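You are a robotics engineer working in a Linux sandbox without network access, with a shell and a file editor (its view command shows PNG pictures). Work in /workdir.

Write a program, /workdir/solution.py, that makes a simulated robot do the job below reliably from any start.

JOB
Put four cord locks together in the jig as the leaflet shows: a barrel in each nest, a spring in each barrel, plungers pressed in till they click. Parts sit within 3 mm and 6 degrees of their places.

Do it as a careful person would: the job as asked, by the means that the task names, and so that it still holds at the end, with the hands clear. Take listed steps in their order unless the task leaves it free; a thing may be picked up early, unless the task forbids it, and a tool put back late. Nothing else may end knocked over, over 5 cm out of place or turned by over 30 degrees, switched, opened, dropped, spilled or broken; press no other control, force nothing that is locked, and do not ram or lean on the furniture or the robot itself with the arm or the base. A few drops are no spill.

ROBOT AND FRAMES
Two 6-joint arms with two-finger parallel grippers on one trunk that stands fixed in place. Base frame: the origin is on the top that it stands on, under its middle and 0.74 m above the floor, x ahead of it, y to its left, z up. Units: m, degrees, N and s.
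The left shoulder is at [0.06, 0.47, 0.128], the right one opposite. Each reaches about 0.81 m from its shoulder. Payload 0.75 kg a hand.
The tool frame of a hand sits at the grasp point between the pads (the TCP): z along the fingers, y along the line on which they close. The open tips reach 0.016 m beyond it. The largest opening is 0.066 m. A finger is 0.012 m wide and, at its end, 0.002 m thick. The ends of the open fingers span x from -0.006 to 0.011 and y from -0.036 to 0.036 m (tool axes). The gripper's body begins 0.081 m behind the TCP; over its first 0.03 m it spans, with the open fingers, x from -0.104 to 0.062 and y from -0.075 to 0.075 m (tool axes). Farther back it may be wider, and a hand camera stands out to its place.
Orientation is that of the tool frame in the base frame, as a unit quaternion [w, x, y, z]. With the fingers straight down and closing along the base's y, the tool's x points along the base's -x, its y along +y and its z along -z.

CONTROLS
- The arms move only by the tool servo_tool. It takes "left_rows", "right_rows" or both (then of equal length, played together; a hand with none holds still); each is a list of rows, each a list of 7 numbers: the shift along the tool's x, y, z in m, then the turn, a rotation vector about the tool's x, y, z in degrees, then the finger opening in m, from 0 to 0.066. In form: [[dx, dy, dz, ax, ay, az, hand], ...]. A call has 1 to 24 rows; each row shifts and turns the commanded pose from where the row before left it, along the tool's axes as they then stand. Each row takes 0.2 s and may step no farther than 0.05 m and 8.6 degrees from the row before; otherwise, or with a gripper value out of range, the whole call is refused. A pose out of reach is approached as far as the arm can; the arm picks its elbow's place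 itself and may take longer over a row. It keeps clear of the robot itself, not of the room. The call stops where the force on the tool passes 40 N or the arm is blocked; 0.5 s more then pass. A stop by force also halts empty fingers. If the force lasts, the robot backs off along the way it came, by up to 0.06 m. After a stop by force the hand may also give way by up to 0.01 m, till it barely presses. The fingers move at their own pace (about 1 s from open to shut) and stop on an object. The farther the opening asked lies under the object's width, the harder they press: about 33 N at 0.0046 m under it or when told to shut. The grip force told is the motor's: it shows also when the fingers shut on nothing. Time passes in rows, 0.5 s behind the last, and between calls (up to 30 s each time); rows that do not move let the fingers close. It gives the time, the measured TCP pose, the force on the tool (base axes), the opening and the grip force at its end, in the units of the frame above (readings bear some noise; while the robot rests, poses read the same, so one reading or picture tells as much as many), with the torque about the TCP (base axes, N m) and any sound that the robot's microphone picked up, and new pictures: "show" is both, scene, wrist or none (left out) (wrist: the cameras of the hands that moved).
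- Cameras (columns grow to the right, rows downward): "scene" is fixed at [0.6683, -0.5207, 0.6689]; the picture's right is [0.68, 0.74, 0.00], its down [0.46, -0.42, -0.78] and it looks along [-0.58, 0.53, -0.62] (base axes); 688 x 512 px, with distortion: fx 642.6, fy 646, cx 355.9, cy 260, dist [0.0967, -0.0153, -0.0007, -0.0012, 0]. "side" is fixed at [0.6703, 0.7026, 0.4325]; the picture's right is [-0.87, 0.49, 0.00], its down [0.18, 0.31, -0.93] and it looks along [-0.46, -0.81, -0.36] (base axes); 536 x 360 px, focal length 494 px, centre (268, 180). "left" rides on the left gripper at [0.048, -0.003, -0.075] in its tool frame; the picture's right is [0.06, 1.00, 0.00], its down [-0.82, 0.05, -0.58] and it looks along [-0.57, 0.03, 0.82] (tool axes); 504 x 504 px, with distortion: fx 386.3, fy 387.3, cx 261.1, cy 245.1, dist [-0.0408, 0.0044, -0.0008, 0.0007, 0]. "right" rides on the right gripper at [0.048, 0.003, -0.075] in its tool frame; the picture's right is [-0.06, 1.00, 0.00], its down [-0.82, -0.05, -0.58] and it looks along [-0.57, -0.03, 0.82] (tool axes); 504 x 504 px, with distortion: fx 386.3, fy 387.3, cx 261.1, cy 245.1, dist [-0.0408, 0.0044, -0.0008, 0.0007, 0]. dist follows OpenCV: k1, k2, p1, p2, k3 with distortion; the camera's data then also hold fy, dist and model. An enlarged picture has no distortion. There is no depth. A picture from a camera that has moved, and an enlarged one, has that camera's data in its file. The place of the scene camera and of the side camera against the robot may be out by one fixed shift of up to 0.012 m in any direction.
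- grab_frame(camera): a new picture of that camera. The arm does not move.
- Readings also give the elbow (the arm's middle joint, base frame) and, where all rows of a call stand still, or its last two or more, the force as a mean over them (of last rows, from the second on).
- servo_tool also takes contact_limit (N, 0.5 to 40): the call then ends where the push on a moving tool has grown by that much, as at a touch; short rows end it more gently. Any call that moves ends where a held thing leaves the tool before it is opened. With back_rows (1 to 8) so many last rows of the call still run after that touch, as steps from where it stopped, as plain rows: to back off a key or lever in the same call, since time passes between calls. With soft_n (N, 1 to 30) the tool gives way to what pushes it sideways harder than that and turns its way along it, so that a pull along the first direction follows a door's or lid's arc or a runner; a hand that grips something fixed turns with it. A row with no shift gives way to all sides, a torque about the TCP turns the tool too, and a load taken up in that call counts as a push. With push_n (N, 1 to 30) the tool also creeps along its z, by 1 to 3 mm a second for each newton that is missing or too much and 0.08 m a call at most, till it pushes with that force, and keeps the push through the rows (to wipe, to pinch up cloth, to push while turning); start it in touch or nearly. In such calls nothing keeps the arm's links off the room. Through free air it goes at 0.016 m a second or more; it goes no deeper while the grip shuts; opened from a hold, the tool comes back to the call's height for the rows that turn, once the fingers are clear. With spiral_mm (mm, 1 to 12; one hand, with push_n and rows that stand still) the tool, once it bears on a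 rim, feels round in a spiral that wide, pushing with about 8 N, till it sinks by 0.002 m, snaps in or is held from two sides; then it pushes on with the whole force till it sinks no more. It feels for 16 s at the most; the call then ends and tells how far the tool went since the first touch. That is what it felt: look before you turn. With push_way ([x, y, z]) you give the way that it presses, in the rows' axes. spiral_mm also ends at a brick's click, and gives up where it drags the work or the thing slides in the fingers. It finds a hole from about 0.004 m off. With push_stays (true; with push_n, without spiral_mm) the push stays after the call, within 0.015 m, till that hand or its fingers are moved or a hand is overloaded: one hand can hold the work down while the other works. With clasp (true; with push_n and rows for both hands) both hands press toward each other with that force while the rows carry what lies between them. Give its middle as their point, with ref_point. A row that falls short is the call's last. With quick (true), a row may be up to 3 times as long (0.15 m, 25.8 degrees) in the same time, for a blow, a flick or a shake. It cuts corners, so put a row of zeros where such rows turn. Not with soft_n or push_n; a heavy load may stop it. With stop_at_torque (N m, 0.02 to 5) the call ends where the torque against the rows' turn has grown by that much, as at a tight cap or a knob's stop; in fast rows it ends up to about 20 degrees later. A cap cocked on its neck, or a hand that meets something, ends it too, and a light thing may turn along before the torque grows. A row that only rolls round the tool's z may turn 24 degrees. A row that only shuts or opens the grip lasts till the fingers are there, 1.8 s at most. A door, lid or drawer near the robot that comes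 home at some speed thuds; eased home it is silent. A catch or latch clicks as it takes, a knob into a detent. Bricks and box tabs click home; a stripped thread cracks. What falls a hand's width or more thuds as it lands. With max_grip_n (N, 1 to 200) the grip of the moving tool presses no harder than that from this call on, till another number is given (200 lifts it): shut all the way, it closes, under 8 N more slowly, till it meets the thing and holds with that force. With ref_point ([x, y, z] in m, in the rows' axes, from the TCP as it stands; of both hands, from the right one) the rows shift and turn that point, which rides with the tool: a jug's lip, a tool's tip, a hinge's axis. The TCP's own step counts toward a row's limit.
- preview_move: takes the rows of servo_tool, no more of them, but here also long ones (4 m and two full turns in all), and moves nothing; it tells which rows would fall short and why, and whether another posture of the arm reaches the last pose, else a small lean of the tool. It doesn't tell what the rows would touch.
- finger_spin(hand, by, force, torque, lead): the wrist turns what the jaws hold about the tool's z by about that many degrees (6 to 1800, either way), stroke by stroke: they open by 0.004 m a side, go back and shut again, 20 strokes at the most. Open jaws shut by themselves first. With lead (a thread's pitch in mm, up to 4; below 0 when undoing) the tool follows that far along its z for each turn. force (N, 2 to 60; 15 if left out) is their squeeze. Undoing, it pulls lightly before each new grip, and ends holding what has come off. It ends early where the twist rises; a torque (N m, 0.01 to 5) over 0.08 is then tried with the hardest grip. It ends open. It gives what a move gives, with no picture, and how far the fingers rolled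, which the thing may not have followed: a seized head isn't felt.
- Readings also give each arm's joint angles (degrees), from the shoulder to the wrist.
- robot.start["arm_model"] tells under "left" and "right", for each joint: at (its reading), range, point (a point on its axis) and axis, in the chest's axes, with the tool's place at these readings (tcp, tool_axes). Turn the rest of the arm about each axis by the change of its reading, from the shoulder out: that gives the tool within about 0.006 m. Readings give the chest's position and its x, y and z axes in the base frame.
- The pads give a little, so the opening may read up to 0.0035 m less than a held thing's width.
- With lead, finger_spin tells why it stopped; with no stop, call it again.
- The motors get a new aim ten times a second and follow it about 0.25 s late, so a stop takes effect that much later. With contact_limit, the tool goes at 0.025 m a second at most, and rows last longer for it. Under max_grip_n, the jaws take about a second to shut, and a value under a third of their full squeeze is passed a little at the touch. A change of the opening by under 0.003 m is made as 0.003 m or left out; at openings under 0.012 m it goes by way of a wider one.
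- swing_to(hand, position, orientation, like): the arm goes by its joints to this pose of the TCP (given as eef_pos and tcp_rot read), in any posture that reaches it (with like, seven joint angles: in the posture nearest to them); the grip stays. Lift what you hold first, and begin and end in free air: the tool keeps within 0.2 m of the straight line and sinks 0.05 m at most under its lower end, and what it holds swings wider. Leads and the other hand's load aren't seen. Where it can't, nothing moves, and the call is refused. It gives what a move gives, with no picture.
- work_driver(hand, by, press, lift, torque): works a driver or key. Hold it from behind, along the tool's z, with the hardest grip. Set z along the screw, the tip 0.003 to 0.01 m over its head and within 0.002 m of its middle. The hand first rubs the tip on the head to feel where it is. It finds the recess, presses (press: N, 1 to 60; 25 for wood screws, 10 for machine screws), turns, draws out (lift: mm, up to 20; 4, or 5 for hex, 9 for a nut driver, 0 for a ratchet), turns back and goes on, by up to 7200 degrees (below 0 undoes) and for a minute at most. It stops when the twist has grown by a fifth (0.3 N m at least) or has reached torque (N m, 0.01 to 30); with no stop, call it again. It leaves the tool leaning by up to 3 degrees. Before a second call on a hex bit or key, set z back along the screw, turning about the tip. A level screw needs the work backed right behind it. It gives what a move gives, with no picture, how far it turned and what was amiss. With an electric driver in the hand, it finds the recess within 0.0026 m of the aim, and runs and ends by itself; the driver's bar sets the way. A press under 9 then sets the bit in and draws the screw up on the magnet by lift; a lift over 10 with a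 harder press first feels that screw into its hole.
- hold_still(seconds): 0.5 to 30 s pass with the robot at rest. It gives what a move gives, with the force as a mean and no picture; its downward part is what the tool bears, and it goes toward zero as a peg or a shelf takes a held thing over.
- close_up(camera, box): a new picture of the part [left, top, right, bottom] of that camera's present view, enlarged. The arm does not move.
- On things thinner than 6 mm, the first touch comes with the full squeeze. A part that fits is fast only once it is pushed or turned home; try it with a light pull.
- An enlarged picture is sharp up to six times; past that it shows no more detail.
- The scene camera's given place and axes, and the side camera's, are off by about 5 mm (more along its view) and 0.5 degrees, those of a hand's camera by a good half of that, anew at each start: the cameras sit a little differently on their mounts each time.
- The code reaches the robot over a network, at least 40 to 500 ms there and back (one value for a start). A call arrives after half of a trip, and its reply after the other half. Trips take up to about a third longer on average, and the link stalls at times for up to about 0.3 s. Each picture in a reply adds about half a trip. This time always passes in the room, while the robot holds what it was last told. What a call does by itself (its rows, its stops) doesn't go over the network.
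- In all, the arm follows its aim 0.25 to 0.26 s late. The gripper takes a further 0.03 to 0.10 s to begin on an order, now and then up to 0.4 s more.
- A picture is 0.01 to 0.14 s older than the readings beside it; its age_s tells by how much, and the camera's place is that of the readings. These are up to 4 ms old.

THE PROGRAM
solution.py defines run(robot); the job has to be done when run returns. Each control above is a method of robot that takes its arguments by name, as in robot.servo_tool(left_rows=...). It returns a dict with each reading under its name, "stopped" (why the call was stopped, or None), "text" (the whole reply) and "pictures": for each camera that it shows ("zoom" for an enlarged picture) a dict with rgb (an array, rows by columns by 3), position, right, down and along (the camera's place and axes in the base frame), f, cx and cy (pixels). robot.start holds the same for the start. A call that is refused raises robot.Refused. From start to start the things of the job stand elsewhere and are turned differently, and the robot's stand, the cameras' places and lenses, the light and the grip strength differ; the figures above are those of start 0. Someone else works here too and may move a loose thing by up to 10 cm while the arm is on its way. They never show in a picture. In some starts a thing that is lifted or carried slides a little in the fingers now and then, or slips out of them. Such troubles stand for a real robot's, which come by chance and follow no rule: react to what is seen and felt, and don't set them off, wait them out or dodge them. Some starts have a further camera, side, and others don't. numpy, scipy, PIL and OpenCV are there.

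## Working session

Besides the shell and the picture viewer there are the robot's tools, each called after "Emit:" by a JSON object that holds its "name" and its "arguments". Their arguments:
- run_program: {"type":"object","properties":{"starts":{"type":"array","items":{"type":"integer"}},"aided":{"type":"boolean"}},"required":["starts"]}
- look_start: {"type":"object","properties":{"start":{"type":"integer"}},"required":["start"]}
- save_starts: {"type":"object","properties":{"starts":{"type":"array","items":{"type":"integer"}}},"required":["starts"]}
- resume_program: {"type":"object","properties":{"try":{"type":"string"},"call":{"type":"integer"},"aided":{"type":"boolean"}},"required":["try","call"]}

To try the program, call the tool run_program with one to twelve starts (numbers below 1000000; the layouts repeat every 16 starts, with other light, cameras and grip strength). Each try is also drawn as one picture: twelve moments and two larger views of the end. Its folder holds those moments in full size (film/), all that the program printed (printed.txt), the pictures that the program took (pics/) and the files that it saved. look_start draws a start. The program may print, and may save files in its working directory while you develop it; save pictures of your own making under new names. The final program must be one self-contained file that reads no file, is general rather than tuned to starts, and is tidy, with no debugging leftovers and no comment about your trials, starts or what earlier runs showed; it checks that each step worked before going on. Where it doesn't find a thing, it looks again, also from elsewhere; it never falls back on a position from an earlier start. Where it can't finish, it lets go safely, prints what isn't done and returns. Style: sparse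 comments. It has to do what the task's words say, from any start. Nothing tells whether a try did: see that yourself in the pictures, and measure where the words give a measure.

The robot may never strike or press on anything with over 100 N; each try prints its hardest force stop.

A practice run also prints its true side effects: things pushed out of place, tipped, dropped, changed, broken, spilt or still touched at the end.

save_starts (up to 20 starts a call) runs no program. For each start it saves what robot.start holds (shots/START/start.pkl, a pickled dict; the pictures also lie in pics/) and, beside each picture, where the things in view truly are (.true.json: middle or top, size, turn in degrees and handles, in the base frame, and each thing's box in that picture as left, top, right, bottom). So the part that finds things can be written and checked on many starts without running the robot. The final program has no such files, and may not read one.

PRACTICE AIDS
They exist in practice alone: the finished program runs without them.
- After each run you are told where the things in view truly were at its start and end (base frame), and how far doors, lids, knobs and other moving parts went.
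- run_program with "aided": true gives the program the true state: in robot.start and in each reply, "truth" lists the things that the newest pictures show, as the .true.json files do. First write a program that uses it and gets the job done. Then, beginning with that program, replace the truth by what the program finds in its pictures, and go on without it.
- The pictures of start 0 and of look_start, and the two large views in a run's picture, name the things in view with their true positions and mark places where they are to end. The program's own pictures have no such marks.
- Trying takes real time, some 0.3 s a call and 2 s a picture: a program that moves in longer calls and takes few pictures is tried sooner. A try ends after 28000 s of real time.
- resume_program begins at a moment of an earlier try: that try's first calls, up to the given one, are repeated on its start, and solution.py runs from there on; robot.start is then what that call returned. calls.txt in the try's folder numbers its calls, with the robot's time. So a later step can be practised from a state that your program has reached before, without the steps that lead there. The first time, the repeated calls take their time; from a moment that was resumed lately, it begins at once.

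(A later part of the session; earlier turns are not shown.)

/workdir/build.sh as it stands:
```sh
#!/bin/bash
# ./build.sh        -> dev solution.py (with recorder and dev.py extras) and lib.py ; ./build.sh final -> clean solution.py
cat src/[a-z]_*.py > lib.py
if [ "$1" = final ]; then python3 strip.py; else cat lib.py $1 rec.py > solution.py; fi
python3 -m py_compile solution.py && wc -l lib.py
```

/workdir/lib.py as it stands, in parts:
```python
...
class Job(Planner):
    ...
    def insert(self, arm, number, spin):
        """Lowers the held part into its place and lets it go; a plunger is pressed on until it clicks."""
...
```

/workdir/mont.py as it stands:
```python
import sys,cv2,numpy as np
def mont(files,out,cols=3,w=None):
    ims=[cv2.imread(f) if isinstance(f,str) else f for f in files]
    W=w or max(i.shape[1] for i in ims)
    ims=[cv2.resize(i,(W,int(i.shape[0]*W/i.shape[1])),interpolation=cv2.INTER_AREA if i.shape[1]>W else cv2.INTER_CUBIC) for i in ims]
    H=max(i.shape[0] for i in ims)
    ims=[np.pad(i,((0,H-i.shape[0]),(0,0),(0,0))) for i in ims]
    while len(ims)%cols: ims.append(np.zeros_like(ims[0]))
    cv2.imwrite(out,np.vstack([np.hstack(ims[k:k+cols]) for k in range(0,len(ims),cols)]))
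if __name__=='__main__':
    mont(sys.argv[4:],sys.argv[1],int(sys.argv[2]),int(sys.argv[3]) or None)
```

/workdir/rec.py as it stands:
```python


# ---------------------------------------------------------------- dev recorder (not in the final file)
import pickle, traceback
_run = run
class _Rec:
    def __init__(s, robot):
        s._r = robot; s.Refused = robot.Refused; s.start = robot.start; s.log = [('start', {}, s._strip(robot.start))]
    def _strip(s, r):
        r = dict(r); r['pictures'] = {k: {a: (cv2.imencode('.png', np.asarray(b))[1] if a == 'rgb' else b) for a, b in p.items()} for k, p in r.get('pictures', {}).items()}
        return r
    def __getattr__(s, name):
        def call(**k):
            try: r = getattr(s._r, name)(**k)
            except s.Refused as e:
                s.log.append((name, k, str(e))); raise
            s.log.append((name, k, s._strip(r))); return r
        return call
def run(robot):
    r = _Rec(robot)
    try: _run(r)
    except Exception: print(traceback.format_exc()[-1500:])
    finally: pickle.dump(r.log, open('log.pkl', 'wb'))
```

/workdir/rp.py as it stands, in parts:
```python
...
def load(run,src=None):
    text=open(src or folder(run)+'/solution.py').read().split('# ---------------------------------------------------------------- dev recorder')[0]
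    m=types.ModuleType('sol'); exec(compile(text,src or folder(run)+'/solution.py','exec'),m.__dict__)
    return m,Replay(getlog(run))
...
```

Emit:
{"name": "run_program", "arguments": {"starts": [2002,2018,2034,2000,2003,2006,2007,2010], "aided": true}}

```text
start 2002: the program ran to its end; ended at 1001 s after 726 calls; force stops 0; side effects: none; picture: runs/040_start2002/film.png
truly, at the start (base frame, m): cord lock barrel middle [-0.006, 0.318, 0.016], turned -109.0 degrees; cord lock barrel middle [-0.028, 0.149, 0.016], turned -60.0 degrees; cord lock barrel middle [0.043, 0.29, 0.016], turned -78.0 degrees; steel spring middle [0.195, 0.199, 0.008], turned -68.0 degrees; cord lock barrel middle [0.057, 0.23, 0.016], turned -106.0 degrees; steel spring middle [0.207, 0.294, 0.008], turned -87.0 degrees; cord lock plunger middle [-0.043, -0.066, 0.014], turned -126.0 degrees; cord lock plunger middle [0.05, -0.129, 0.014], turned -91.0 degrees; cord lock plunger middle [0.237, -0.164, 0.014], turned -71.0 degrees; cord lock plunger middle [0.163, -0.184, 0.014], turned -82.0 degrees; shock cord reel middle [0.5, -0.43, 0.043], turned 30.0 degrees; shock cord reel middle [0.52, -0.31, 0.043], turned 154.0 degrees; leaflet middle [0.389, 0.012, 0.133], turned -86.0 degrees
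truly, at the end (base frame, m): cord lock barrel middle [0.124, 0.124, 0.026], turned -90.0 degrees; cord lock barrel middle [0.124, -0.044, 0.026], turned -90.0 degrees; steel spring middle [0.124, -0.043, 0.021], turned -77.0 degrees; cord lock barrel middle [0.124, 0.068, 0.026], turned -90.0 degrees; cord lock barrel middle [0.124, 0.012, 0.026], turned -90.0 degrees; cord lock plunger middle [0.124, -0.044, 0.043], turned 90.0 degrees; cord lock plunger middle [0.124, 0.068, 0.043], turned -91.0 degrees; cord lock plunger middle [0.124, 0.124, 0.043], turned 89.0 degrees; cord lock plunger middle [0.124, 0.012, 0.043], turned -91.0 degrees; shock cord reel middle [0.5, -0.43, 0.043], turned 30.0 degrees; shock cord reel middle [0.52, -0.31, 0.043], turned 154.0 degrees
All four cord locks are put together.

start 2018: the program ran to its end; ended at 1192 s after 725 calls; force stops 0; side effects: none; picture: runs/040_start2018/film.png
truly, at the start (base frame, m): cord lock barrel middle [-0.006, 0.318, 0.016], turned -109.0 degrees; steel spring middle [0.101, 0.315, 0.008], turned -78.0 degrees; cord lock barrel middle [-0.028, 0.149, 0.016], turned -60.0 degrees; steel spring middle [0.053, 0.137, 0.008], turned -58.0 degrees; cord lock barrel middle [0.043, 0.29, 0.016], turned -78.0 degrees; steel spring middle [0.195, 0.199, 0.008], turned -68.0 degrees; cord lock barrel middle [0.057, 0.23, 0.016], turned -106.0 degrees; steel spring middle [0.207, 0.294, 0.008], turned -87.0 degrees; cord lock plunger middle [-0.043, -0.066, 0.014], turned -126.0 degrees; cord lock plunger middle [0.05, -0.129, 0.014], turned -91.0 degrees; cord lock plunger middle [0.237, -0.164, 0.014], turned -71.0 degrees; cord lock plunger middle [0.163, -0.184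, 0.014], turned -82.0 degrees; shock cord reel middle [0.5, -0.43, 0.043], turned 30.0 degrees; shock cord reel middle [0.52, -0.31, 0.043], turned 154.0 degrees; leaflet middle [0.389, 0.012, 0.133], turned -86.0 degrees
truly, at the end (base frame, m): cord lock barrel middle [0.124, 0.124, 0.026], turned -90.0 degrees; cord lock barrel middle [0.124, -0.044, 0.026], turned 90.0 degrees; steel spring middle [0.124, -0.043, 0.021], turned -55.0 degrees; cord lock barrel middle [0.124, 0.068, 0.026], turned -90.0 degrees; steel spring middle [0.124, 0.012, 0.021], turned 25.0 degrees; cord lock barrel middle [0.124, 0.012, 0.026], turned -90.0 degrees; cord lock plunger middle [0.124, -0.044, 0.043], turned 90.0 degrees; cord lock plunger middle [0.124, 0.068, 0.043], turned -90.0 degrees; cord lock plunger middle [0.124, 0.124, 0.043], turned -91.0 degrees; cord lock plunger middle [0.124, 0.012, 0.043], turned 91.0 degrees; shock cord reel middle [0.5, -0.43, 0.043], turned 30.0 degrees; shock cord reel middle [0.52, -0.31, 0.043], turned 154.0 degrees
All four cord locks are put together.

start 2034: the program ran to its end; ended at 981 s after 699 calls; force stops 0; side effects: none; picture: runs/040_start2034/film.png
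truly, at the start (base frame, m): cord lock barrel middle [-0.006, 0.318, 0.016], turned -109.0 degrees; steel spring middle [0.101, 0.315, 0.008], turned -78.0 degrees; cord lock barrel middle [-0.028, 0.149, 0.016], turned -60.0 degrees; steel spring middle [0.053, 0.137, 0.008], turned -58.0 degrees; cord lock barrel middle [0.043, 0.29, 0.016], turned -78.0 degrees; steel spring middle [0.195, 0.199, 0.008], turned -68.0 degrees; cord lock barrel middle [0.057, 0.23, 0.016], turned -106.0 degrees; steel spring middle [0.207, 0.294, 0.008], turned -87.0 degrees; cord lock plunger middle [-0.043, -0.066, 0.014], turned -126.0 degrees; cord lock plunger middle [0.05, -0.129, 0.014], turned -91.0 degrees; cord lock plunger middle [0.237, -0.164, 0.014], turned -71.0 degrees; cord lock plunger middle [0.163, -0.184, 0.014], turned -82.0 degrees; shock cord reel middle [0.5, -0.43, 0.043], turned 30.0 degrees; shock cord reel middle [0.52, -0.31, 0.043], turned 154.0 degrees
truly, at the end (base frame, m): cord lock barrel middle [0.124, 0.124, 0.026], turned -90.0 degrees; cord lock barrel middle [0.124, -0.044, 0.026], turned -90.0 degrees; cord lock barrel middle [0.124, 0.068, 0.026], turned -90.0 degrees; cord lock barrel middle [0.124, 0.012, 0.026], turned -91.0 degrees; cord lock plunger middle [0.124, -0.044, 0.043], turned 90.0 degrees; cord lock plunger middle [0.124, 0.068, 0.043], turned -90.0 degrees; cord lock plunger middle [0.124, 0.124, 0.043], turned -91.0 degrees; cord lock plunger middle [0.124, 0.012, 0.043], turned -90.0 degrees; shock cord reel middle [0.5, -0.43, 0.043], turned 30.0 degrees; shock cord reel middle [0.52, -0.31, 0.043], turned 154.0 degrees
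All four cord locks are put together.

start 2000: the program ran to its end; ended at 951 s after 671 calls; force stops 0; side effects: none; picture: runs/040_start2000/film.png
truly, at the start (base frame, m): cord lock barrel middle [0.288, -0.237, 0.016], turned 109.0 degrees; steel spring middle [-0.015, -0.148, 0.008], turned 99.0 degrees; cord lock barrel middle [0.276, -0.179, 0.016], turned 135.0 degrees; steel spring middle [0.188, -0.098, 0.008], turned 99.0 degrees; cord lock barrel middle [0.136, -0.252, 0.016], turned 48.0 degrees; steel spring middle [0.043, -0.158, 0.008], turned 90.0 degrees; cord lock barrel middle [0.24, -0.126, 0.016], turned 111.0 degrees; steel spring middle [0.095, -0.213, 0.008], turned 61.0 degrees; cord lock plunger middle [0.238, 0.206, 0.014], turned 92.0 degrees; cord lock plunger middle [0.041, 0.203, 0.014], turned 71.0 degrees; cord lock plunger middle [0.183, 0.211, 0.014], turned 86.0 degrees; cord lock plunger middle [0.157, 0.299, 0.014], turned 94.0 degrees
truly, at the end (base frame, m): cord lock barrel middle [0.126, -0.074, 0.026], turned 90.0 degrees; cord lock barrel middle [0.126, 0.038, 0.026], turned -90.0 degrees; cord lock barrel middle [0.126, 0.094, 0.026], turned -90.0 degrees; cord lock barrel middle [0.126, -0.018, 0.026], turned -90.0 degrees; cord lock plunger middle [0.126, -0.074, 0.043], turned 90.0 degrees; cord lock plunger middle [0.126, 0.038, 0.043], turned 91.0 degrees; cord lock plunger middle [0.126, -0.018, 0.043], turned 90.0 degrees; cord lock plunger middle [0.126, 0.094, 0.043], turned 91.0 degrees
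All four cord locks are put together.

start 2003: the program ran to its end; ended at 936 s after 657 calls; force stops 0; side effects: none; picture: runs/040_start2003/film.png
truly, at the start (base frame, m): cord lock barrel middle [0.265, -0.283, 0.016], turned 96.0 degrees; steel spring middle [0.059, -0.191, 0.008], turned 62.0 degrees; cord lock barrel middle [0.27, -0.114, 0.016], turned 80.0 degrees; steel spring middle [0.044, -0.102, 0.008], turned 115.0 degrees; cord lock barrel middle [0.235, -0.21, 0.016], turned 64.0 degrees; steel spring middle [-0.034, -0.255, 0.008], turned 66.0 degrees; cord lock barrel middle [0.159, -0.159, 0.016], turned 97.0 degrees; steel spring middle [-0.019, -0.14, 0.008], turned 70.0 degrees; cord lock plunger middle [0.21, 0.202, 0.014], turned 120.0 degrees; cord lock plunger middle [0.191, 0.314, 0.014], turned 121.0 degrees; cord lock plunger middle [0.043, 0.221, 0.014], turned 85.0 degrees; cord lock plunger middle [0.027, 0.289, 0.014], turned 79.0 degrees
truly, at the end (base frame, m): cord lock barrel middle [0.126, -0.074, 0.026], turned -90.0 degrees; cord lock barrel middle [0.126, 0.094, 0.026], turned 89.0 degrees; steel spring middle [0.126, 0.094, 0.021], turned 117.0 degrees; cord lock barrel middle [0.126, -0.018, 0.026], turned -90.0 degrees; cord lock barrel middle [0.126, 0.038, 0.026], turned -90.0 degrees; steel spring middle [0.126, 0.037, 0.021], turned 68.0 degrees; cord lock plunger middle [0.126, -0.074, 0.043], turned -89.0 degrees; cord lock plunger middle [0.126, 0.038, 0.043], turned 90.0 degrees; cord lock plunger middle [0.126, -0.018, 0.043], turned 91.0 degrees; cord lock plunger middle [0.126, 0.094, 0.043], turned 89.0 degrees
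All four cord locks are put together.

start 2006: the program ran to its end; ended at 845 s after 645 calls; force stops 0; side effects: none; picture: runs/040_start2006/film.png
truly, at the start (base frame, m): cord lock barrel middle [0.259, -0.132, 0.016], turned 118.0 degrees; steel spring middle [0.1, -0.271, 0.008], turned 127.0 degrees; cord lock barrel middle [0.307, -0.151, 0.016], turned 134.0 degrees; steel spring middle [0.205, -0.062, 0.008], turned 82.0 degrees; cord lock barrel middle [0.245, -0.226, 0.016], turned 96.0 degrees; steel spring middle [-0.032, -0.167, 0.008], turned 106.0 degrees; cord lock barrel middle [0.134, -0.201, 0.016], turned 93.0 degrees; steel spring middle [0.066, -0.239, 0.008], turned 55.0 degrees; cord lock plunger middle [0.248, 0.205, 0.014], turned 117.0 degrees; cord lock plunger middle [0.036, 0.233, 0.014], turned 82.0 degrees; cord lock plunger middle [0.162, 0.203, 0.014], turned 68.0 degrees; cord lock plunger middle [0.169, 0.295, 0.014], turned 123.0 degrees
truly, at the end (base frame, m): cord lock barrel middle [0.126, 0.094, 0.026], turned -90.0 degrees; cord lock barrel middle [0.126, -0.074, 0.026], turned -90.0 degrees; steel spring middle [0.126, 0.093, 0.021], turned 166.0 degrees; cord lock barrel middle [0.126, -0.018, 0.026], turned -90.0 degrees; cord lock barrel middle [0.126, 0.038, 0.026], turned -90.0 degrees; cord lock plunger middle [0.126, -0.074, 0.043], turned 90.0 degrees; cord lock plunger middle [0.126, 0.038, 0.043], turned 89.0 degrees; cord lock plunger middle [0.126, -0.018, 0.043], turned -90.0 degrees; cord lock plunger middle [0.126, 0.094, 0.043], turned 89.0 degrees
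All four cord locks are put together.

start 2007: the program ran to its end; ended at 919 s after 633 calls; force stops 0; side effects: none; picture: runs/040_start2007/film.png
truly, at the start (base frame, m): cord lock barrel middle [0.245, -0.272, 0.016], turned 63.0 degrees; steel spring middle [0.035, -0.216, 0.008], turned 118.0 degrees; cord lock barrel middle [0.266, -0.198, 0.016], turned 87.0 degrees; steel spring middle [0.17, -0.217, 0.008], turned 71.0 degrees; cord lock barrel middle [0.182, -0.26, 0.016], turned 60.0 degrees; steel spring middle [0.089, -0.256, 0.008], turned 119.0 degrees; cord lock barrel middle [0.285, -0.079, 0.016], turned 76.0 degrees; steel spring middle [0.135, -0.233, 0.008], turned 120.0 degrees; cord lock plunger middle [0.05, 0.153, 0.014], turned 108.0 degrees; cord lock plunger middle [0.229, 0.145, 0.014], turned 97.0 degrees; cord lock plunger middle [0.171, 0.2, 0.014], turned 89.0 degrees; cord lock plunger middle [0.217, 0.201, 0.014], turned 98.0 degrees
truly, at the end (base frame, m): cord lock barrel middle [0.126, -0.074, 0.026], turned -90.0 degrees; cord lock barrel middle [0.126, 0.038, 0.026], turned -90.0 degrees; cord lock barrel middle [0.126, -0.018, 0.026], turned 90.0 degrees; cord lock barrel middle [0.126, 0.094, 0.026], turned 90.0 degrees; cord lock plunger middle [0.126, -0.018, 0.043], turned 91.0 degrees; cord lock plunger middle [0.126, -0.074, 0.043], turned 90.0 degrees; cord lock plunger middle [0.126, 0.094, 0.043], turned 91.0 degrees; cord lock plunger middle [0.126, 0.038, 0.043], turned 91.0 degrees
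All four cord locks are put together.

start 2010: the program ran to its end; ended at 827 s after 641 calls; force stops 0; side effects: none; picture: runs/040_start2010/film.png
truly, at the start (base frame, m): cord lock barrel middle [0.244, -0.269, 0.016], turned 59.0 degrees; steel spring middle [0.119, -0.215, 0.008], turned 62.0 degrees; cord lock barrel middle [0.274, -0.068, 0.016], turned 84.0 degrees; steel spring middle [0.139, -0.159, 0.008], turned 67.0 degrees; cord lock barrel middle [0.224, -0.176, 0.016], turned 108.0 degrees; steel spring middle [0.123, -0.287, 0.008], turned 56.0 degrees; cord lock barrel middle [0.172, -0.233, 0.016], turned 98.0 degrees; steel spring middle [0.055, -0.175, 0.008], turned 99.0 degrees; cord lock plunger middle [0.064, 0.144, 0.014], turned 94.0 degrees; cord lock plunger middle [0.069, 0.208, 0.014], turned 126.0 degrees; cord lock plunger middle [0.041, 0.091, 0.014], turned 115.0 degrees; cord lock plunger middle [0.227, 0.245, 0.014], turned 69.0 degrees
truly, at the end (base frame, m): cord lock barrel middle [0.126, -0.018, 0.026], turned -90.0 degrees; cord lock barrel middle [0.126, 0.094, 0.026], turned 90.0 degrees; cord lock barrel middle [0.126, 0.038, 0.026], turned -90.0 degrees; cord lock barrel middle [0.126, -0.074, 0.026], turned 90.0 degrees; cord lock plunger middle [0.126, -0.018, 0.043], turned -89.0 degrees; cord lock plunger middle [0.126, 0.038, 0.043], turned 91.0 degrees; cord lock plunger middle [0.126, 0.094, 0.043], turned 92.0 degrees; cord lock plunger middle [0.126, -0.074, 0.043], turned -90.0 degrees
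All four cord locks are put together.
```

```bash
cd /workdir && cp -r src src_v040 && for d in runs/039_* runs/040_*; do [ $d = runs/039_start2002 ] || grep -hE "TROUBLE|lost|GONE|set down|pressed 0" $d/notes.txt | sed -E 's/\[.*//' | sort | uniq -c | sed "s|^|$(basename $d) |"; done | cut -c1-100; grep -vE "  lower|   jig|SHOWS|   seated|   wedge|   ring|   centre" runs/040_start2002/notes.txt | tail -n 22 | cut -c1-100
```

```text
039_start2001       1 TROUBLE the grip missed the spring
039_start2001       1 TROUBLE the spring is not where it was seen
039_start2004       1 set down barrel 
039_start2005       1 TROUBLE the barrel is not where it was seen
039_start2008       1 TROUBLE the grip missed the plunger
039_start2008       1 TROUBLE the plunger is not where it was seen
039_start2009       1 TROUBLE the plunger is not where it was seen
039_start2012       1 TROUBLE the plunger is not where it was seen
039_start2020       1 TROUBLE the barrel is not where it was seen
039_start2020       1 set down barrel 
039_start8       2 TROUBLE the barrel is not where it was seen
039_start8       1 TROUBLE the plunger did not go in
039_start8       1 TROUBLE the plunger is not where it was seen
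040_start2000       1 TROUBLE the barrel is not where it was seen
040_start2000       1 TROUBLE the plunger did not go in
040_start2002       2 TROUBLE the plunger is not where it was seen
040_start2003       1 TROUBLE the barrel did not go in
040_start2003       1 TROUBLE the spring did not go in
040_start2006       1 TROUBLE the plunger is not where it was seen
040_start2007       1 TROUBLE the barrel is not where it was seen
040_start2010       1 TROUBLE the barrel is not where it was seen
040_start2034       1 TROUBLE the barrel is not where it was seen
pressed 1
fill plunger 1 [inf 0.5]
TROUBLE the plunger is not where it was seen
fill plunger 1 [inf]
fill plunger 1 [ inf 0.53]
TROUBLE the plunger is not where it was seen
fill plunger 1 [inf]
fill plunger 1 [ inf 3.62]
grip plunger right 0.0166 0.018 0.6343 [-1.24  0.53 -1.22 -0.09  0.09 -0.06]
   load 0.5214 0.5214 [ 1.26 -0.03 -0.92 -0.26  0.67  0.33]
insert plunger right 1 21.691 21.5 8.8285 1.01 66.8018
pressed 1
fill plunger 0 [inf]
fill plunger 0 [inf]
fill plunger 0 [inf]
fill plunger 0 [inf]
fill plunger 0 [inf]
fill plunger 0 [6.62]
grip plunger right 0.0166 0.018 16.045 [ 0.77 -0.59 -0.52 -0.3   0.22 -0.61]
   load 0.6115 0.6911 [ 0.32 -0.14  0.36 -0.21  2.13  0.76]
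insert plunger right 0 22.039 21.5 10.1931 14.0935 67.657
pressed 1
```

```bash
cd /workdir && ./build.sh final && python3 tmp/dead.py; cp solution.py final_v041.py; md5sum solution.py; wc -l solution.py; diff final_v037.py solution.py; grep -nE "note\(|open\(|pickle|truth|print\(" solution.py; awk 'length>135' solution.py | wc -l; ls -d runs/* | sed 's/.*start//' | sort -n | uniq | awk '$1>=60 && $1<1000' | tr '\n' ' '
```

```text
1825 lib.py
once: ['numpy', 'run']
unused in edges {'eye'}
unused in hides {'eye'}
attrs never read set()
undefined set()
long lines []
40263c35672865edc033e831a2c38951  solution.py
1804 solution.py
1095c1095
<         self.parts = []
---
>         self.parts, self.blind_spots = [], []
1391a1392
>                 eyes = (withdrawn(T @ held, self.HOVER) @ arm.mount)[:, :3, 3]
1392a1394
>                     + sum(4 * np.exp(-(norm(eyes - eye) / 0.05) ** 2) for eye in self.blind_spots) \
1448a1451,1452
>             # The close look overrules what was listed for this spot.
>             self.parts = [part for part in self.parts if part is not old]
1450c1454,1455
<                 self.parts = [part for part in self.parts if part is not old]
---
>                 # Glare may have hidden it, so the next look comes from another side.
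>                 self.blind_spots.append(self.view.pose[:3, 3])
1453c1458,1461
<             plan = self.plan(min(near, key=lambda part: norm(part.middle - old.middle)), number, [arm], haste=1 / 4)
---
>             new = min(near, key=lambda part: norm(part.middle - old.middle))
>             self.parts = [part for part in self.parts
>                           if part.kind is not kind or norm(part.middle - new.middle) > 1.8 * kind.head[1]] + [new]
>             plan = self.plan(new, number, [arm], haste=1 / 4)
1571c1579,1582
<         if height > max(kind.rim - 3.5 * MM, release + MM):
---
>         highest = release + 3 * MM if kind is PLUNGER else max(kind.rim - 3.5 * MM, release + MM)
>         if height > highest and arm.clicks == clicks:
>             # A miss turns a plunger in the fingers, and a camera that looks along it cannot tell how far.
>             self.misses += 2 * (kind is PLUNGER and arm.tool()[2, 0] > 0.1)
1621c1632
<         """Whether a look from above shows a part in its place; a wedged spring is helped there first."""
---
>         """Whether a close look shows a part in its place; a wedged spring is helped there first."""
1623a1635,1636
>         # A spring shows only from straight above, the other parts best aslant.
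>         row = -0.5 if kind is SPRING else -0.27
1626c1639
<                 self.look_at(arm, apply(nest, UP * 0.02), distance, heading + np.array([turned, -turned]) * DEG, -0.5)
---
>                 self.look_at(arm, apply(nest, UP * 0.02), distance, heading + np.array([turned, -turned]) * DEG, row)
1800:            print('Stopped:', trouble)
1804:    print('Not done: ' + ', '.join(missing) if missing else 'All four cord locks are put together.')
0
60 61 62 63 66 68 
```

Emit:
{"name": "run_program", "arguments": {"starts": [64,65,67,69,70,71,72,73,76,82]}}

```text
start 64: the program ran to its end; ended at 989 s after 709 calls; force stops 0; side effects: none; picture: runs/041_start64/film.png
truly, at the start (base frame, m): cord lock barrel middle [0.288, -0.237, 0.016], turned 109.0 degrees; steel spring middle [-0.015, -0.148, 0.008], turned 99.0 degrees; cord lock barrel middle [0.276, -0.179, 0.016], turned 135.0 degrees; steel spring middle [0.188, -0.098, 0.008], turned 99.0 degrees; cord lock barrel middle [0.136, -0.252, 0.016], turned 48.0 degrees; steel spring middle [0.043, -0.157, 0.008], turned 91.0 degrees; cord lock barrel middle [0.24, -0.125, 0.016], turned 111.0 degrees; steel spring middle [0.095, -0.213, 0.008], turned 61.0 degrees; cord lock plunger middle [0.238, 0.206, 0.014], turned 92.0 degrees; cord lock plunger middle [0.041, 0.203, 0.014], turned 71.0 degrees; cord lock plunger middle [0.183, 0.211, 0.014], turned 86.0 degrees; cord lock plunger middle [0.157, 0.299, 0.014], turned 94.0 degrees
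truly, at the end (base frame, m): cord lock barrel middle [0.126, -0.074, 0.026], turned 90.0 degrees; cord lock barrel middle [0.126, 0.038, 0.026], turned -90.0 degrees; steel spring middle [0.126, 0.093, 0.021], turned -172.0 degrees; cord lock barrel middle [0.126, -0.018, 0.026], turned 90.0 degrees; steel spring middle [0.126, -0.018, 0.021], turned -179.0 degrees; cord lock barrel middle [0.126, 0.094, 0.026], turned -90.0 degrees; steel spring middle [0.127, -0.074, 0.021], turned -147.0 degrees; cord lock plunger middle [0.126, -0.074, 0.043], turned 90.0 degrees; cord lock plunger middle [0.126, 0.038, 0.043], turned 91.0 degrees; cord lock plunger middle [0.126, -0.018, 0.043], turned -89.0 degrees; cord lock plunger middle [0.126, 0.094, 0.043], turned 91.0 degrees
All four cord locks are put together.

start 65: the program ran to its end; ended at 952 s after 675 calls; force stops 0; side effects: none; picture: runs/041_start65/film.png
truly, at the start (base frame, m): cord lock barrel middle [-0.001, 0.338, 0.016], turned -119.0 degrees; steel spring middle [0.056, 0.329, 0.008], turned -99.0 degrees; cord lock barrel middle [-0.018, 0.244, 0.016], turned -91.0 degrees; steel spring middle [0.253, 0.102, 0.008], turned -75.0 degrees; cord lock barrel middle [0.031, 0.188, 0.016], turned -95.0 degrees; steel spring middle [0.208, 0.333, 0.008], turned -79.0 degrees; cord lock barrel middle [0.086, 0.277, 0.016], turned -112.0 degrees; steel spring middle [0.264, 0.177, 0.008], turned -97.0 degrees; cord lock plunger middle [-0.002, -0.17, 0.014], turned -114.0 degrees; cord lock plunger middle [0.178, -0.098, 0.014], turned -92.0 degrees; cord lock plunger middle [0.276, -0.145, 0.014], turned -88.0 degrees; cord lock plunger middle [0.041, -0.09, 0.014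], turned -58.0 degrees; shock cord reel middle [0.5, -0.43, 0.043], turned 30.0 degrees; shock cord reel middle [0.52, -0.31, 0.043], turned 154.0 degrees; leaflet middle [0.447, 0.153, 0.133], turned -79.0 degrees
truly, at the end (base frame, m): cord lock barrel middle [0.124, 0.068, 0.026], turned 90.0 degrees; cord lock barrel middle [0.124, 0.124, 0.026], turned 90.0 degrees; steel spring middle [0.124, -0.043, 0.021], turned -69.0 degrees; cord lock barrel middle [0.124, -0.044, 0.026], turned -90.0 degrees; steel spring middle [0.125, 0.068, 0.021], turned 29.0 degrees; cord lock barrel middle [0.124, 0.012, 0.026], turned 90.0 degrees; cord lock plunger middle [0.124, 0.012, 0.043], turned -90.0 degrees; cord lock plunger middle [0.124, 0.124, 0.043], turned -91.0 degrees; cord lock plunger middle [0.124, 0.068, 0.043], turned -90.0 degrees; cord lock plunger middle [0.124, -0.044, 0.043], turned 90.0 degrees; shock cord reel middle [0.5, -0.43, 0.043], turned 30.0 degrees; shock cord reel middle [0.52, -0.31, 0.043], turned 154.0 degrees; leaflet middle [0.447, 0.153, 0.133], turned -79.0 degrees
All four cord locks are put together.

start 67: the program ran to its end; ended at 1110 s after 693 calls; force stops 0; side effects: none; picture: runs/041_start67/film.png
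truly, at the start (base frame, m): cord lock barrel middle [0.265, -0.283, 0.016], turned 96.0 degrees; steel spring middle [0.058, -0.191, 0.008], turned 62.0 degrees; cord lock barrel middle [0.27, -0.114, 0.016], turned 80.0 degrees; steel spring middle [0.044, -0.102, 0.008], turned 115.0 degrees; cord lock barrel middle [0.235, -0.21, 0.016], turned 64.0 degrees; steel spring middle [-0.034, -0.255, 0.008], turned 66.0 degrees; cord lock barrel middle [0.159, -0.159, 0.016], turned 97.0 degrees; steel spring middle [-0.019, -0.14, 0.008], turned 70.0 degrees; cord lock plunger middle [0.21, 0.202, 0.014], turned 120.0 degrees; cord lock plunger middle [0.191, 0.314, 0.014], turned 121.0 degrees; cord lock plunger middle [0.044, 0.221, 0.014], turned 85.0 degrees; cord lock plunger middle [0.027, 0.289, 0.014], turned 79.0 degrees
truly, at the end (base frame, m): cord lock barrel middle [0.126, -0.074, 0.026], turned 90.0 degrees; cord lock barrel middle [0.126, 0.038, 0.026], turned -90.0 degrees; cord lock barrel middle [0.126, -0.018, 0.026], turned 90.0 degrees; cord lock barrel middle [0.126, 0.094, 0.026], turned -90.0 degrees; cord lock plunger middle [0.126, -0.074, 0.043], turned 89.0 degrees; cord lock plunger middle [0.126, 0.038, 0.043], turned 89.0 degrees; cord lock plunger middle [0.126, -0.018, 0.043], turned 91.0 degrees; cord lock plunger middle [0.126, 0.094, 0.043], turned 90.0 degrees
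All four cord locks are put together.

start 69: the program ran to its end; ended at 867 s after 612 calls; force stops 0; side effects: none; picture: runs/041_start69/film.png
truly, at the start (base frame, m): cord lock barrel middle [0.14, 0.339, 0.016], turned -92.0 degrees; steel spring middle [0.039, 0.234, 0.008], turned -116.0 degrees; cord lock barrel middle [0.016, 0.165, 0.016], turned -106.0 degrees; steel spring middle [0.033, 0.116, 0.008], turned -61.0 degrees; cord lock barrel middle [-0.005, 0.29, 0.016], turned -74.0 degrees; steel spring middle [0.152, 0.266, 0.008], turned -122.0 degrees; cord lock barrel middle [0.108, 0.24, 0.016], turned -87.0 degrees; steel spring middle [0.12, 0.295, 0.008], turned -111.0 degrees; cord lock plunger middle [0.028, -0.147, 0.014], turned -101.0 degrees; cord lock plunger middle [0.097, -0.197, 0.014], turned -110.0 degrees; cord lock plunger middle [0.089, -0.144, 0.014], turned -69.0 degrees; cord lock plunger middle [0.118, -0.241, 0.014], turned -51.0 degrees; shock cord reel middle [0.5, -0.43, 0.043], turned 30.0 degrees; shock cord reel middle [0.52, -0.31, 0.043], turned 154.0 degrees
truly, at the end (base frame, m): cord lock barrel middle [0.124, 0.068, 0.026], turned 90.0 degrees; cord lock barrel middle [0.124, -0.044, 0.026], turned -90.0 degrees; cord lock barrel middle [0.124, 0.124, 0.026], turned -90.0 degrees; steel spring middle [0.124, 0.068, 0.021], turned 65.0 degrees; cord lock barrel middle [0.124, 0.012, 0.026], turned -90.0 degrees; steel spring middle [0.123, 0.124, 0.021], turned -18.0 degrees; cord lock plunger middle [0.124, 0.012, 0.043], turned 90.0 degrees; cord lock plunger middle [0.124, -0.044, 0.043], turned -89.0 degrees; cord lock plunger middle [0.124, 0.068, 0.043], turned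 -91.0 degrees; cord lock plunger middle [0.124, 0.124, 0.043], turned 90.0 degrees; shock cord reel middle [0.5, -0.43, 0.043], turned 30.0 degrees; shock cord reel middle [0.52, -0.31, 0.043], turned 154.0 degrees
All four cord locks are put together.

start 70: the program ran to its end; ended at 946 s after 602 calls; force stops 0; side effects: none; picture: runs/041_start70/film.png
truly, at the start (base frame, m): cord lock barrel middle [0.259, -0.132, 0.016], turned 118.0 degrees; steel spring middle [0.1, -0.271, 0.008], turned 127.0 degrees; cord lock barrel middle [0.307, -0.151, 0.016], turned 134.0 degrees; steel spring middle [0.205, -0.062, 0.008], turned 82.0 degrees; cord lock barrel middle [0.246, -0.226, 0.016], turned 96.0 degrees; steel spring middle [-0.032, -0.167, 0.008], turned 106.0 degrees; cord lock barrel middle [0.134, -0.201, 0.016], turned 93.0 degrees; steel spring middle [0.066, -0.239, 0.008], turned 55.0 degrees; cord lock plunger middle [0.248, 0.205, 0.014], turned 118.0 degrees; cord lock plunger middle [0.036, 0.233, 0.014], turned 82.0 degrees; cord lock plunger middle [0.162, 0.203, 0.014], turned 68.0 degrees; cord lock plunger middle [0.168, 0.295, 0.014], turned 123.0 degrees
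truly, at the end (base frame, m): cord lock barrel middle [0.126, 0.094, 0.026], turned 90.0 degrees; cord lock barrel middle [0.126, -0.074, 0.026], turned 90.0 degrees; steel spring middle [0.126, 0.094, 0.021], turned 156.0 degrees; cord lock barrel middle [0.126, 0.038, 0.026], turned 90.0 degrees; steel spring middle [0.125, 0.037, 0.021], turned -82.0 degrees; cord lock barrel middle [0.126, -0.018, 0.026], turned 90.0 degrees; steel spring middle [0.125, -0.017, 0.021], turned -49.0 degrees; cord lock plunger middle [0.126, -0.018, 0.043], turned 90.0 degrees; cord lock plunger middle [0.126, 0.038, 0.043], turned 90.0 degrees; cord lock plunger middle [0.126, -0.074, 0.043], turned -91.0 degrees; cord lock plunger middle [0.126, 0.094, 0.043], turned 90.0 degrees
All four cord locks are put together.

start 71: the program ran to its end; ended at 873 s after 595 calls; force stops 0; side effects: none; picture: runs/041_start71/film.png
truly, at the start (base frame, m): cord lock barrel middle [0.245, -0.272, 0.016], turned 63.0 degrees; steel spring middle [0.035, -0.216, 0.008], turned 118.0 degrees; cord lock barrel middle [0.265, -0.198, 0.016], turned 87.0 degrees; steel spring middle [0.169, -0.217, 0.008], turned 71.0 degrees; cord lock barrel middle [0.182, -0.26, 0.016], turned 60.0 degrees; steel spring middle [0.089, -0.256, 0.008], turned 119.0 degrees; cord lock barrel middle [0.285, -0.079, 0.016], turned 76.0 degrees; steel spring middle [0.135, -0.233, 0.008], turned 120.0 degrees; cord lock plunger middle [0.051, 0.153, 0.014], turned 108.0 degrees; cord lock plunger middle [0.229, 0.144, 0.014], turned 97.0 degrees; cord lock plunger middle [0.172, 0.2, 0.014], turned 89.0 degrees; cord lock plunger middle [0.217, 0.201, 0.014], turned 98.0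 degrees
truly, at the end (base frame, m): cord lock barrel middle [0.126, -0.074, 0.026], turned 90.0 degrees; steel spring middle [0.126, -0.018, 0.021], turned -60.0 degrees; cord lock barrel middle [0.126, 0.038, 0.026], turned -90.0 degrees; steel spring middle [0.126, 0.094, 0.021], turned 46.0 degrees; cord lock barrel middle [0.126, -0.018, 0.026], turned -90.0 degrees; steel spring middle [0.126, -0.074, 0.021], turned -179.0 degrees; cord lock barrel middle [0.126, 0.094, 0.026], turned 90.0 degrees; steel spring middle [0.125, 0.038, 0.021], turned -155.0 degrees; cord lock plunger middle [0.126, -0.018, 0.043], turned 91.0 degrees; cord lock plunger middle [0.126, -0.074, 0.043], turned 90.0 degrees; cord lock plunger middle [0.126, 0.094, 0.043], turned 91.0 degrees; cord lock plunger middle [0.126, 0.038, 0.043], turned 91.0 degrees
All four cord locks are put together.

start 72: the program ran to its end; ended at 743 s after 591 calls; force stops 0; side effects: none; picture: runs/041_start72/film.png
truly, at the start (base frame, m): cord lock barrel middle [0.032, 0.321, 0.016], turned -99.0 degrees; steel spring middle [0.184, 0.283, 0.008], turned -55.0 degrees; cord lock barrel middle [-0.012, 0.21, 0.016], turned -88.0 degrees; steel spring middle [0.041, 0.164, 0.008], turned -73.0 degrees; cord lock barrel middle [0.134, 0.342, 0.016], turned -96.0 degrees; steel spring middle [0.184, 0.352, 0.008], turned -72.0 degrees; cord lock barrel middle [0.033, 0.117, 0.016], turned -51.0 degrees; steel spring middle [0.147, 0.283, 0.008], turned -55.0 degrees; cord lock plunger middle [0.063, -0.162, 0.014], turned -115.0 degrees; cord lock plunger middle [0.022, -0.23, 0.014], turned -77.0 degrees; cord lock plunger middle [0.112, -0.181, 0.014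], turned -89.0 degrees; cord lock plunger middle [0.2, -0.129, 0.014], turned -62.0 degrees; shock cord reel middle [0.5, -0.43, 0.043], turned 30.0 degrees; shock cord reel middle [0.52, -0.31, 0.043], turned 154.0 degrees; leaflet middle [0.385, 0.064, 0.133], turned -83.0 degrees
truly, at the end (base frame, m): cord lock barrel middle [0.124, 0.068, 0.026], turned 90.0 degrees; cord lock barrel middle [0.124, 0.012, 0.026], turned -90.0 degrees; cord lock barrel middle [0.124, 0.124, 0.026], turned -90.0 degrees; steel spring middle [0.125, 0.125, 0.021], turned 15.0 degrees; cord lock barrel middle [0.124, -0.044, 0.026], turned 90.0 degrees; steel spring middle [0.125, 0.068, 0.021], turned 131.0 degrees; cord lock plunger middle [0.124, 0.068, 0.043], turned -90.0 degrees; cord lock plunger middle [0.124, -0.044, 0.043], turned -91.0 degrees; cord lock plunger middle [0.124, 0.012, 0.043], turned -90.0 degrees; cord lock plunger middle [0.124, 0.124, 0.043], turned -91.0 degrees; shock cord reel middle [0.5, -0.43, 0.043], turned 30.0 degrees; shock cord reel middle [0.52, -0.31, 0.043], turned 154.0 degrees
All four cord locks are put together.

start 73: the program ran to its end; ended at 730 s after 592 calls; force stops 0; side effects: none; picture: runs/041_start73/film.png
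truly, at the start (base frame, m): cord lock barrel middle [0.124, 0.342, 0.016], turned -75.0 degrees; steel spring middle [0.097, 0.279, 0.008], turned -114.0 degrees; cord lock barrel middle [-0.023, 0.133, 0.016], turned -82.0 degrees; steel spring middle [0.261, 0.195, 0.008], turned -126.0 degrees; cord lock barrel middle [-0.001, 0.204, 0.016], turned -69.0 degrees; steel spring middle [0.263, 0.303, 0.008], turned -53.0 degrees; cord lock barrel middle [0.028, 0.114, 0.016], turned -50.0 degrees; steel spring middle [0.207, 0.105, 0.008], turned -77.0 degrees; cord lock plunger middle [0.193, -0.171, 0.014], turned -69.0 degrees; cord lock plunger middle [0.078, -0.235, 0.014], turned -114.0 degrees; cord lock plunger middle [0.022, -0.116, 0.014], turned -104.0 degrees; cord lock plunger middle [0.154, -0.266, 0.014], turned -63.0 degrees; shock cord reel middle [0.5, -0.43, 0.043], turned 30.0 degrees; shock cord reel middle [0.52, -0.31, 0.043], turned 154.0 degrees
truly, at the end (base frame, m): cord lock barrel middle [0.124, 0.124, 0.026], turned -90.0 degrees; steel spring middle [0.124, 0.068, 0.021], turned -39.0 degrees; cord lock barrel middle [0.124, 0.012, 0.026], turned -90.0 degrees; cord lock barrel middle [0.124, 0.068, 0.026], turned -90.0 degrees; steel spring middle [0.124, 0.124, 0.021], turned 23.0 degrees; cord lock barrel middle [0.124, -0.044, 0.026], turned -90.0 degrees; cord lock plunger middle [0.124, 0.124, 0.043], turned 89.0 degrees; cord lock plunger middle [0.124, 0.012, 0.043], turned -90.0 degrees; cord lock plunger middle [0.124, 0.068, 0.043], turned -89.0 degrees; cord lock plunger middle [0.124, -0.044, 0.043], turned -89.0 degrees; shock cord reel middle [0.5, -0.43, 0.043], turned 30.0 degrees; shock cord reel middle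 [0.52, -0.31, 0.043], turned 154.0 degrees
All four cord locks are put together.

start 76: the program ran to its end; ended at 853 s after 609 calls; force stops 0; side effects: none; picture: runs/041_start76/film.png
truly, at the start (base frame, m): cord lock barrel middle [-0.009, 0.332, 0.016], turned -104.0 degrees; steel spring middle [0.124, 0.221, 0.008], turned -96.0 degrees; cord lock barrel middle [-0.039, 0.239, 0.016], turned -55.0 degrees; steel spring middle [0.176, 0.229, 0.008], turned -113.0 degrees; cord lock barrel middle [0.105, 0.343, 0.016], turned -78.0 degrees; steel spring middle [0.142, 0.329, 0.008], turned -93.0 degrees; cord lock barrel middle [0.193, 0.168, 0.016], turned -71.0 degrees; steel spring middle [0.142, 0.253, 0.008], turned -96.0 degrees; cord lock plunger middle [-0.019, -0.162, 0.014], turned -63.0 degrees; cord lock plunger middle [0.213, -0.206, 0.014], turned -122.0 degrees; cord lock plunger middle [0.25, -0.125, 0.014], turned -100.0 degrees; cord lock plunger middle [0.038, -0.225, 0.014], turned -86.0 degrees; shock cord reel middle [0.5, -0.43, 0.043], turned 30.0 degrees; shock cord reel middle [0.52, -0.31, 0.043], turned 154.0 degrees; leaflet middle [0.378, 0.134, 0.133], turned -86.0 degrees
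truly, at the end (base frame, m): cord lock barrel middle [0.124, 0.124, 0.026], turned -90.0 degrees; steel spring middle [0.124, 0.012, 0.021], turned 42.0 degrees; cord lock barrel middle [0.124, 0.012, 0.026], turned -90.0 degrees; cord lock barrel middle [0.124, 0.068, 0.026], turned 90.0 degrees; steel spring middle [0.125, 0.124, 0.021], turned 86.0 degrees; cord lock barrel middle [0.124, -0.044, 0.026], turned 90.0 degrees; steel spring middle [0.124, 0.068, 0.021], turned -22.0 degrees; cord lock plunger middle [0.124, 0.068, 0.043], turned -91.0 degrees; cord lock plunger middle [0.124, 0.012, 0.043], turned -90.0 degrees; cord lock plunger middle [0.124, 0.124, 0.043], turned -91.0 degrees; cord lock plunger middle [0.124, -0.044, 0.043], turned -91.0 degrees; shock cord reel middle [0.5, -0.43, 0.043], turned 30.0 degrees; shock cord reel middle [0.52, -0.31, 0.043], turned 154.0 degrees; leaflet middle [0.378, 0.134, 0.133], turned -86.0 degrees
All four cord locks are put together.

start 82: the program ran to its end; ended at 911 s after 689 calls; force stops 0; side effects: none; picture: runs/041_start82/film.png
truly, at the start (base frame, m): cord lock barrel middle [-0.006, 0.318, 0.016], turned -109.0 degrees; steel spring middle [0.101, 0.315, 0.008], turned -78.0 degrees; cord lock barrel middle [-0.028, 0.149, 0.016], turned -60.0 degrees; steel spring middle [0.053, 0.137, 0.008], turned -59.0 degrees; cord lock barrel middle [0.043, 0.29, 0.016], turned -78.0 degrees; steel spring middle [0.195, 0.199, 0.008], turned -68.0 degrees; cord lock barrel middle [0.057, 0.23, 0.016], turned -106.0 degrees; steel spring middle [0.208, 0.294, 0.008], turned -87.0 degrees; cord lock plunger middle [-0.043, -0.066, 0.014], turned -126.0 degrees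; cord lock plunger middle [0.05, -0.129, 0.014], turned -91.0 degrees; cord lock plunger middle [0.237, -0.164, 0.014], turned -71.0 degrees; cord lock plunger middle [0.163, -0.184, 0.014], turned -82.0 degrees; leaflet middle [0.389, 0.012, 0.133], turned -86.0 degrees; shock cord reel middle [0.52, -0.31, 0.043], turned 154.0 degrees
truly, at the end (base frame, m): cord lock barrel middle [0.124, 0.124, 0.026], turned -90.0 degrees; cord lock barrel middle [0.124, -0.044, 0.026], turned -90.0 degrees; cord lock barrel middle [0.124, 0.068, 0.026], turned -90.0 degrees; cord lock barrel middle [0.124, 0.012, 0.026], turned -90.0 degrees; cord lock plunger middle [0.124, -0.044, 0.043], turned 90.0 degrees; cord lock plunger middle [0.124, 0.068, 0.043], turned -91.0 degrees; cord lock plunger middle [0.124, 0.124, 0.043], turned -90.0 degrees; cord lock plunger middle [0.124, 0.012, 0.043], turned -90.0 degrees; shock cord reel middle [0.5, -0.43, 0.043], turned 30.0 degrees; shock cord reel middle [0.52, -0.31, 0.043], turned 154.0 degrees
All four cord locks are put together.
```

```bash
cd /workdir && ./py tmp/springs.py 041 && md5sum solution.py final_v041.py runs/041_start64/solution.py && grep -liE "thud|left the tool|leant" runs/041_*/calls.txt; head -3 runs/041_start64/calls.txt
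```

```text
40263c35672865edc033e831a2c38951  solution.py
40263c35672865edc033e831a2c38951  final_v041.py
40263c35672865edc033e831a2c38951  runs/041_start64/solution.py
1 1.2 s swing_to
2 1.4 s preview_move
3 6.0 s servo_tool
```

View /workdir/tmp/o.png

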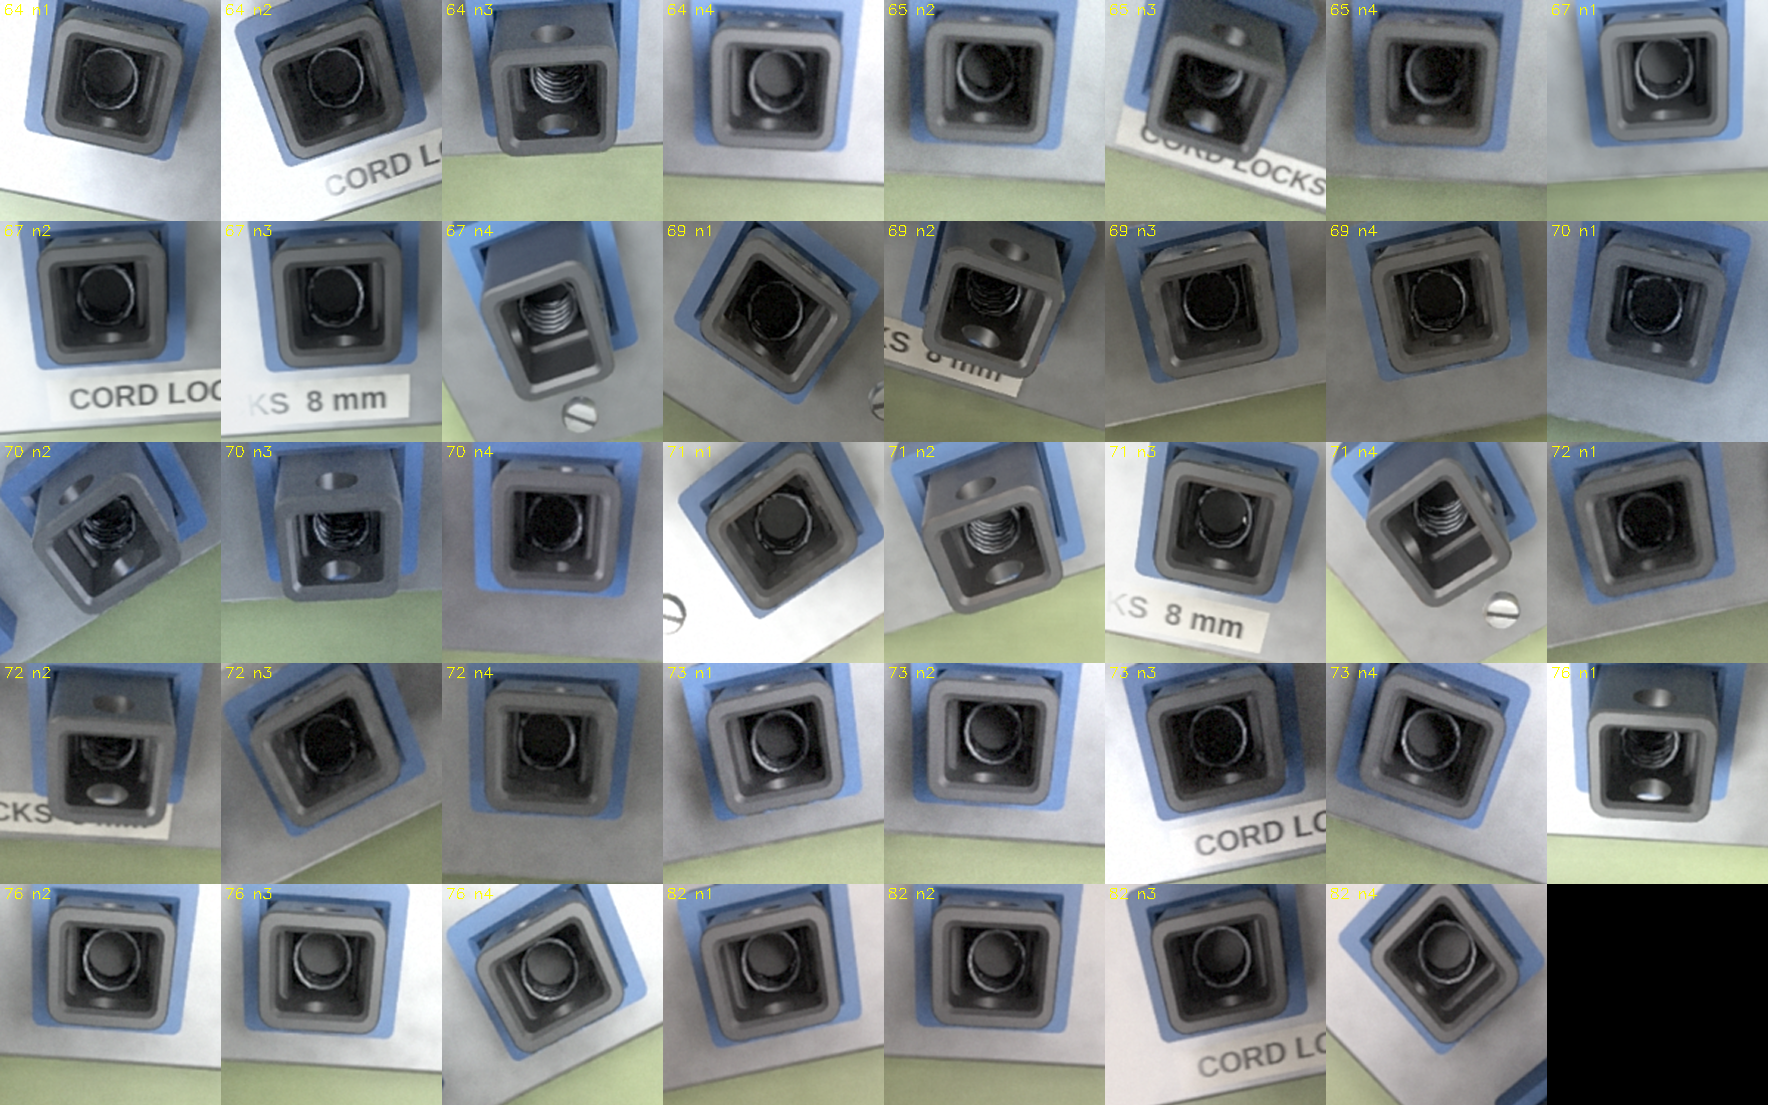

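```bash
cd /workdir && cat > tmp/close.py <<'EOF'
import sys,glob,json,cv2,numpy as np
sys.path.insert(0,'/workdir')
from mont import mont
ims=[]
for run in sys.argv[1:]:
    for f in sorted(glob.glob('/workdir/runs/%s/pics/*.json'%run),key=lambda f:int(f.split('/')[-1].split('_')[0])):
        if 'left' not in f and 'right' not in f: continue
        d=json.load(open(f))
        if d['position'][2]>0.215: continue
        im=cv2.imread(f[:-5]+'.png')[0:290,116:406]
        im=cv2.resize((255*(im/255.)**0.8).astype(np.uint8),(140,140),interpolation=cv2.INTER_AREA)
        cv2.putText(im,'%s #%s'%(run.split('start')[1],f.split('/')[-1].split('_')[0]),(2,12),0,0.42,(0,255,255),1); ims.append(im)
    while len(ims)%13: ims.append(np.zeros((140,140,3),np.uint8))
print(len(ims)); mont(ims,OUT:='/workdir/tmp/o_%s.png'%sys.argv[1][-2:],13,140)
EOF
./py tmp/close.py 041_start64 041_start65; ./py tmp/close.py 041_start67 041_start82
```

```text
117
117
```

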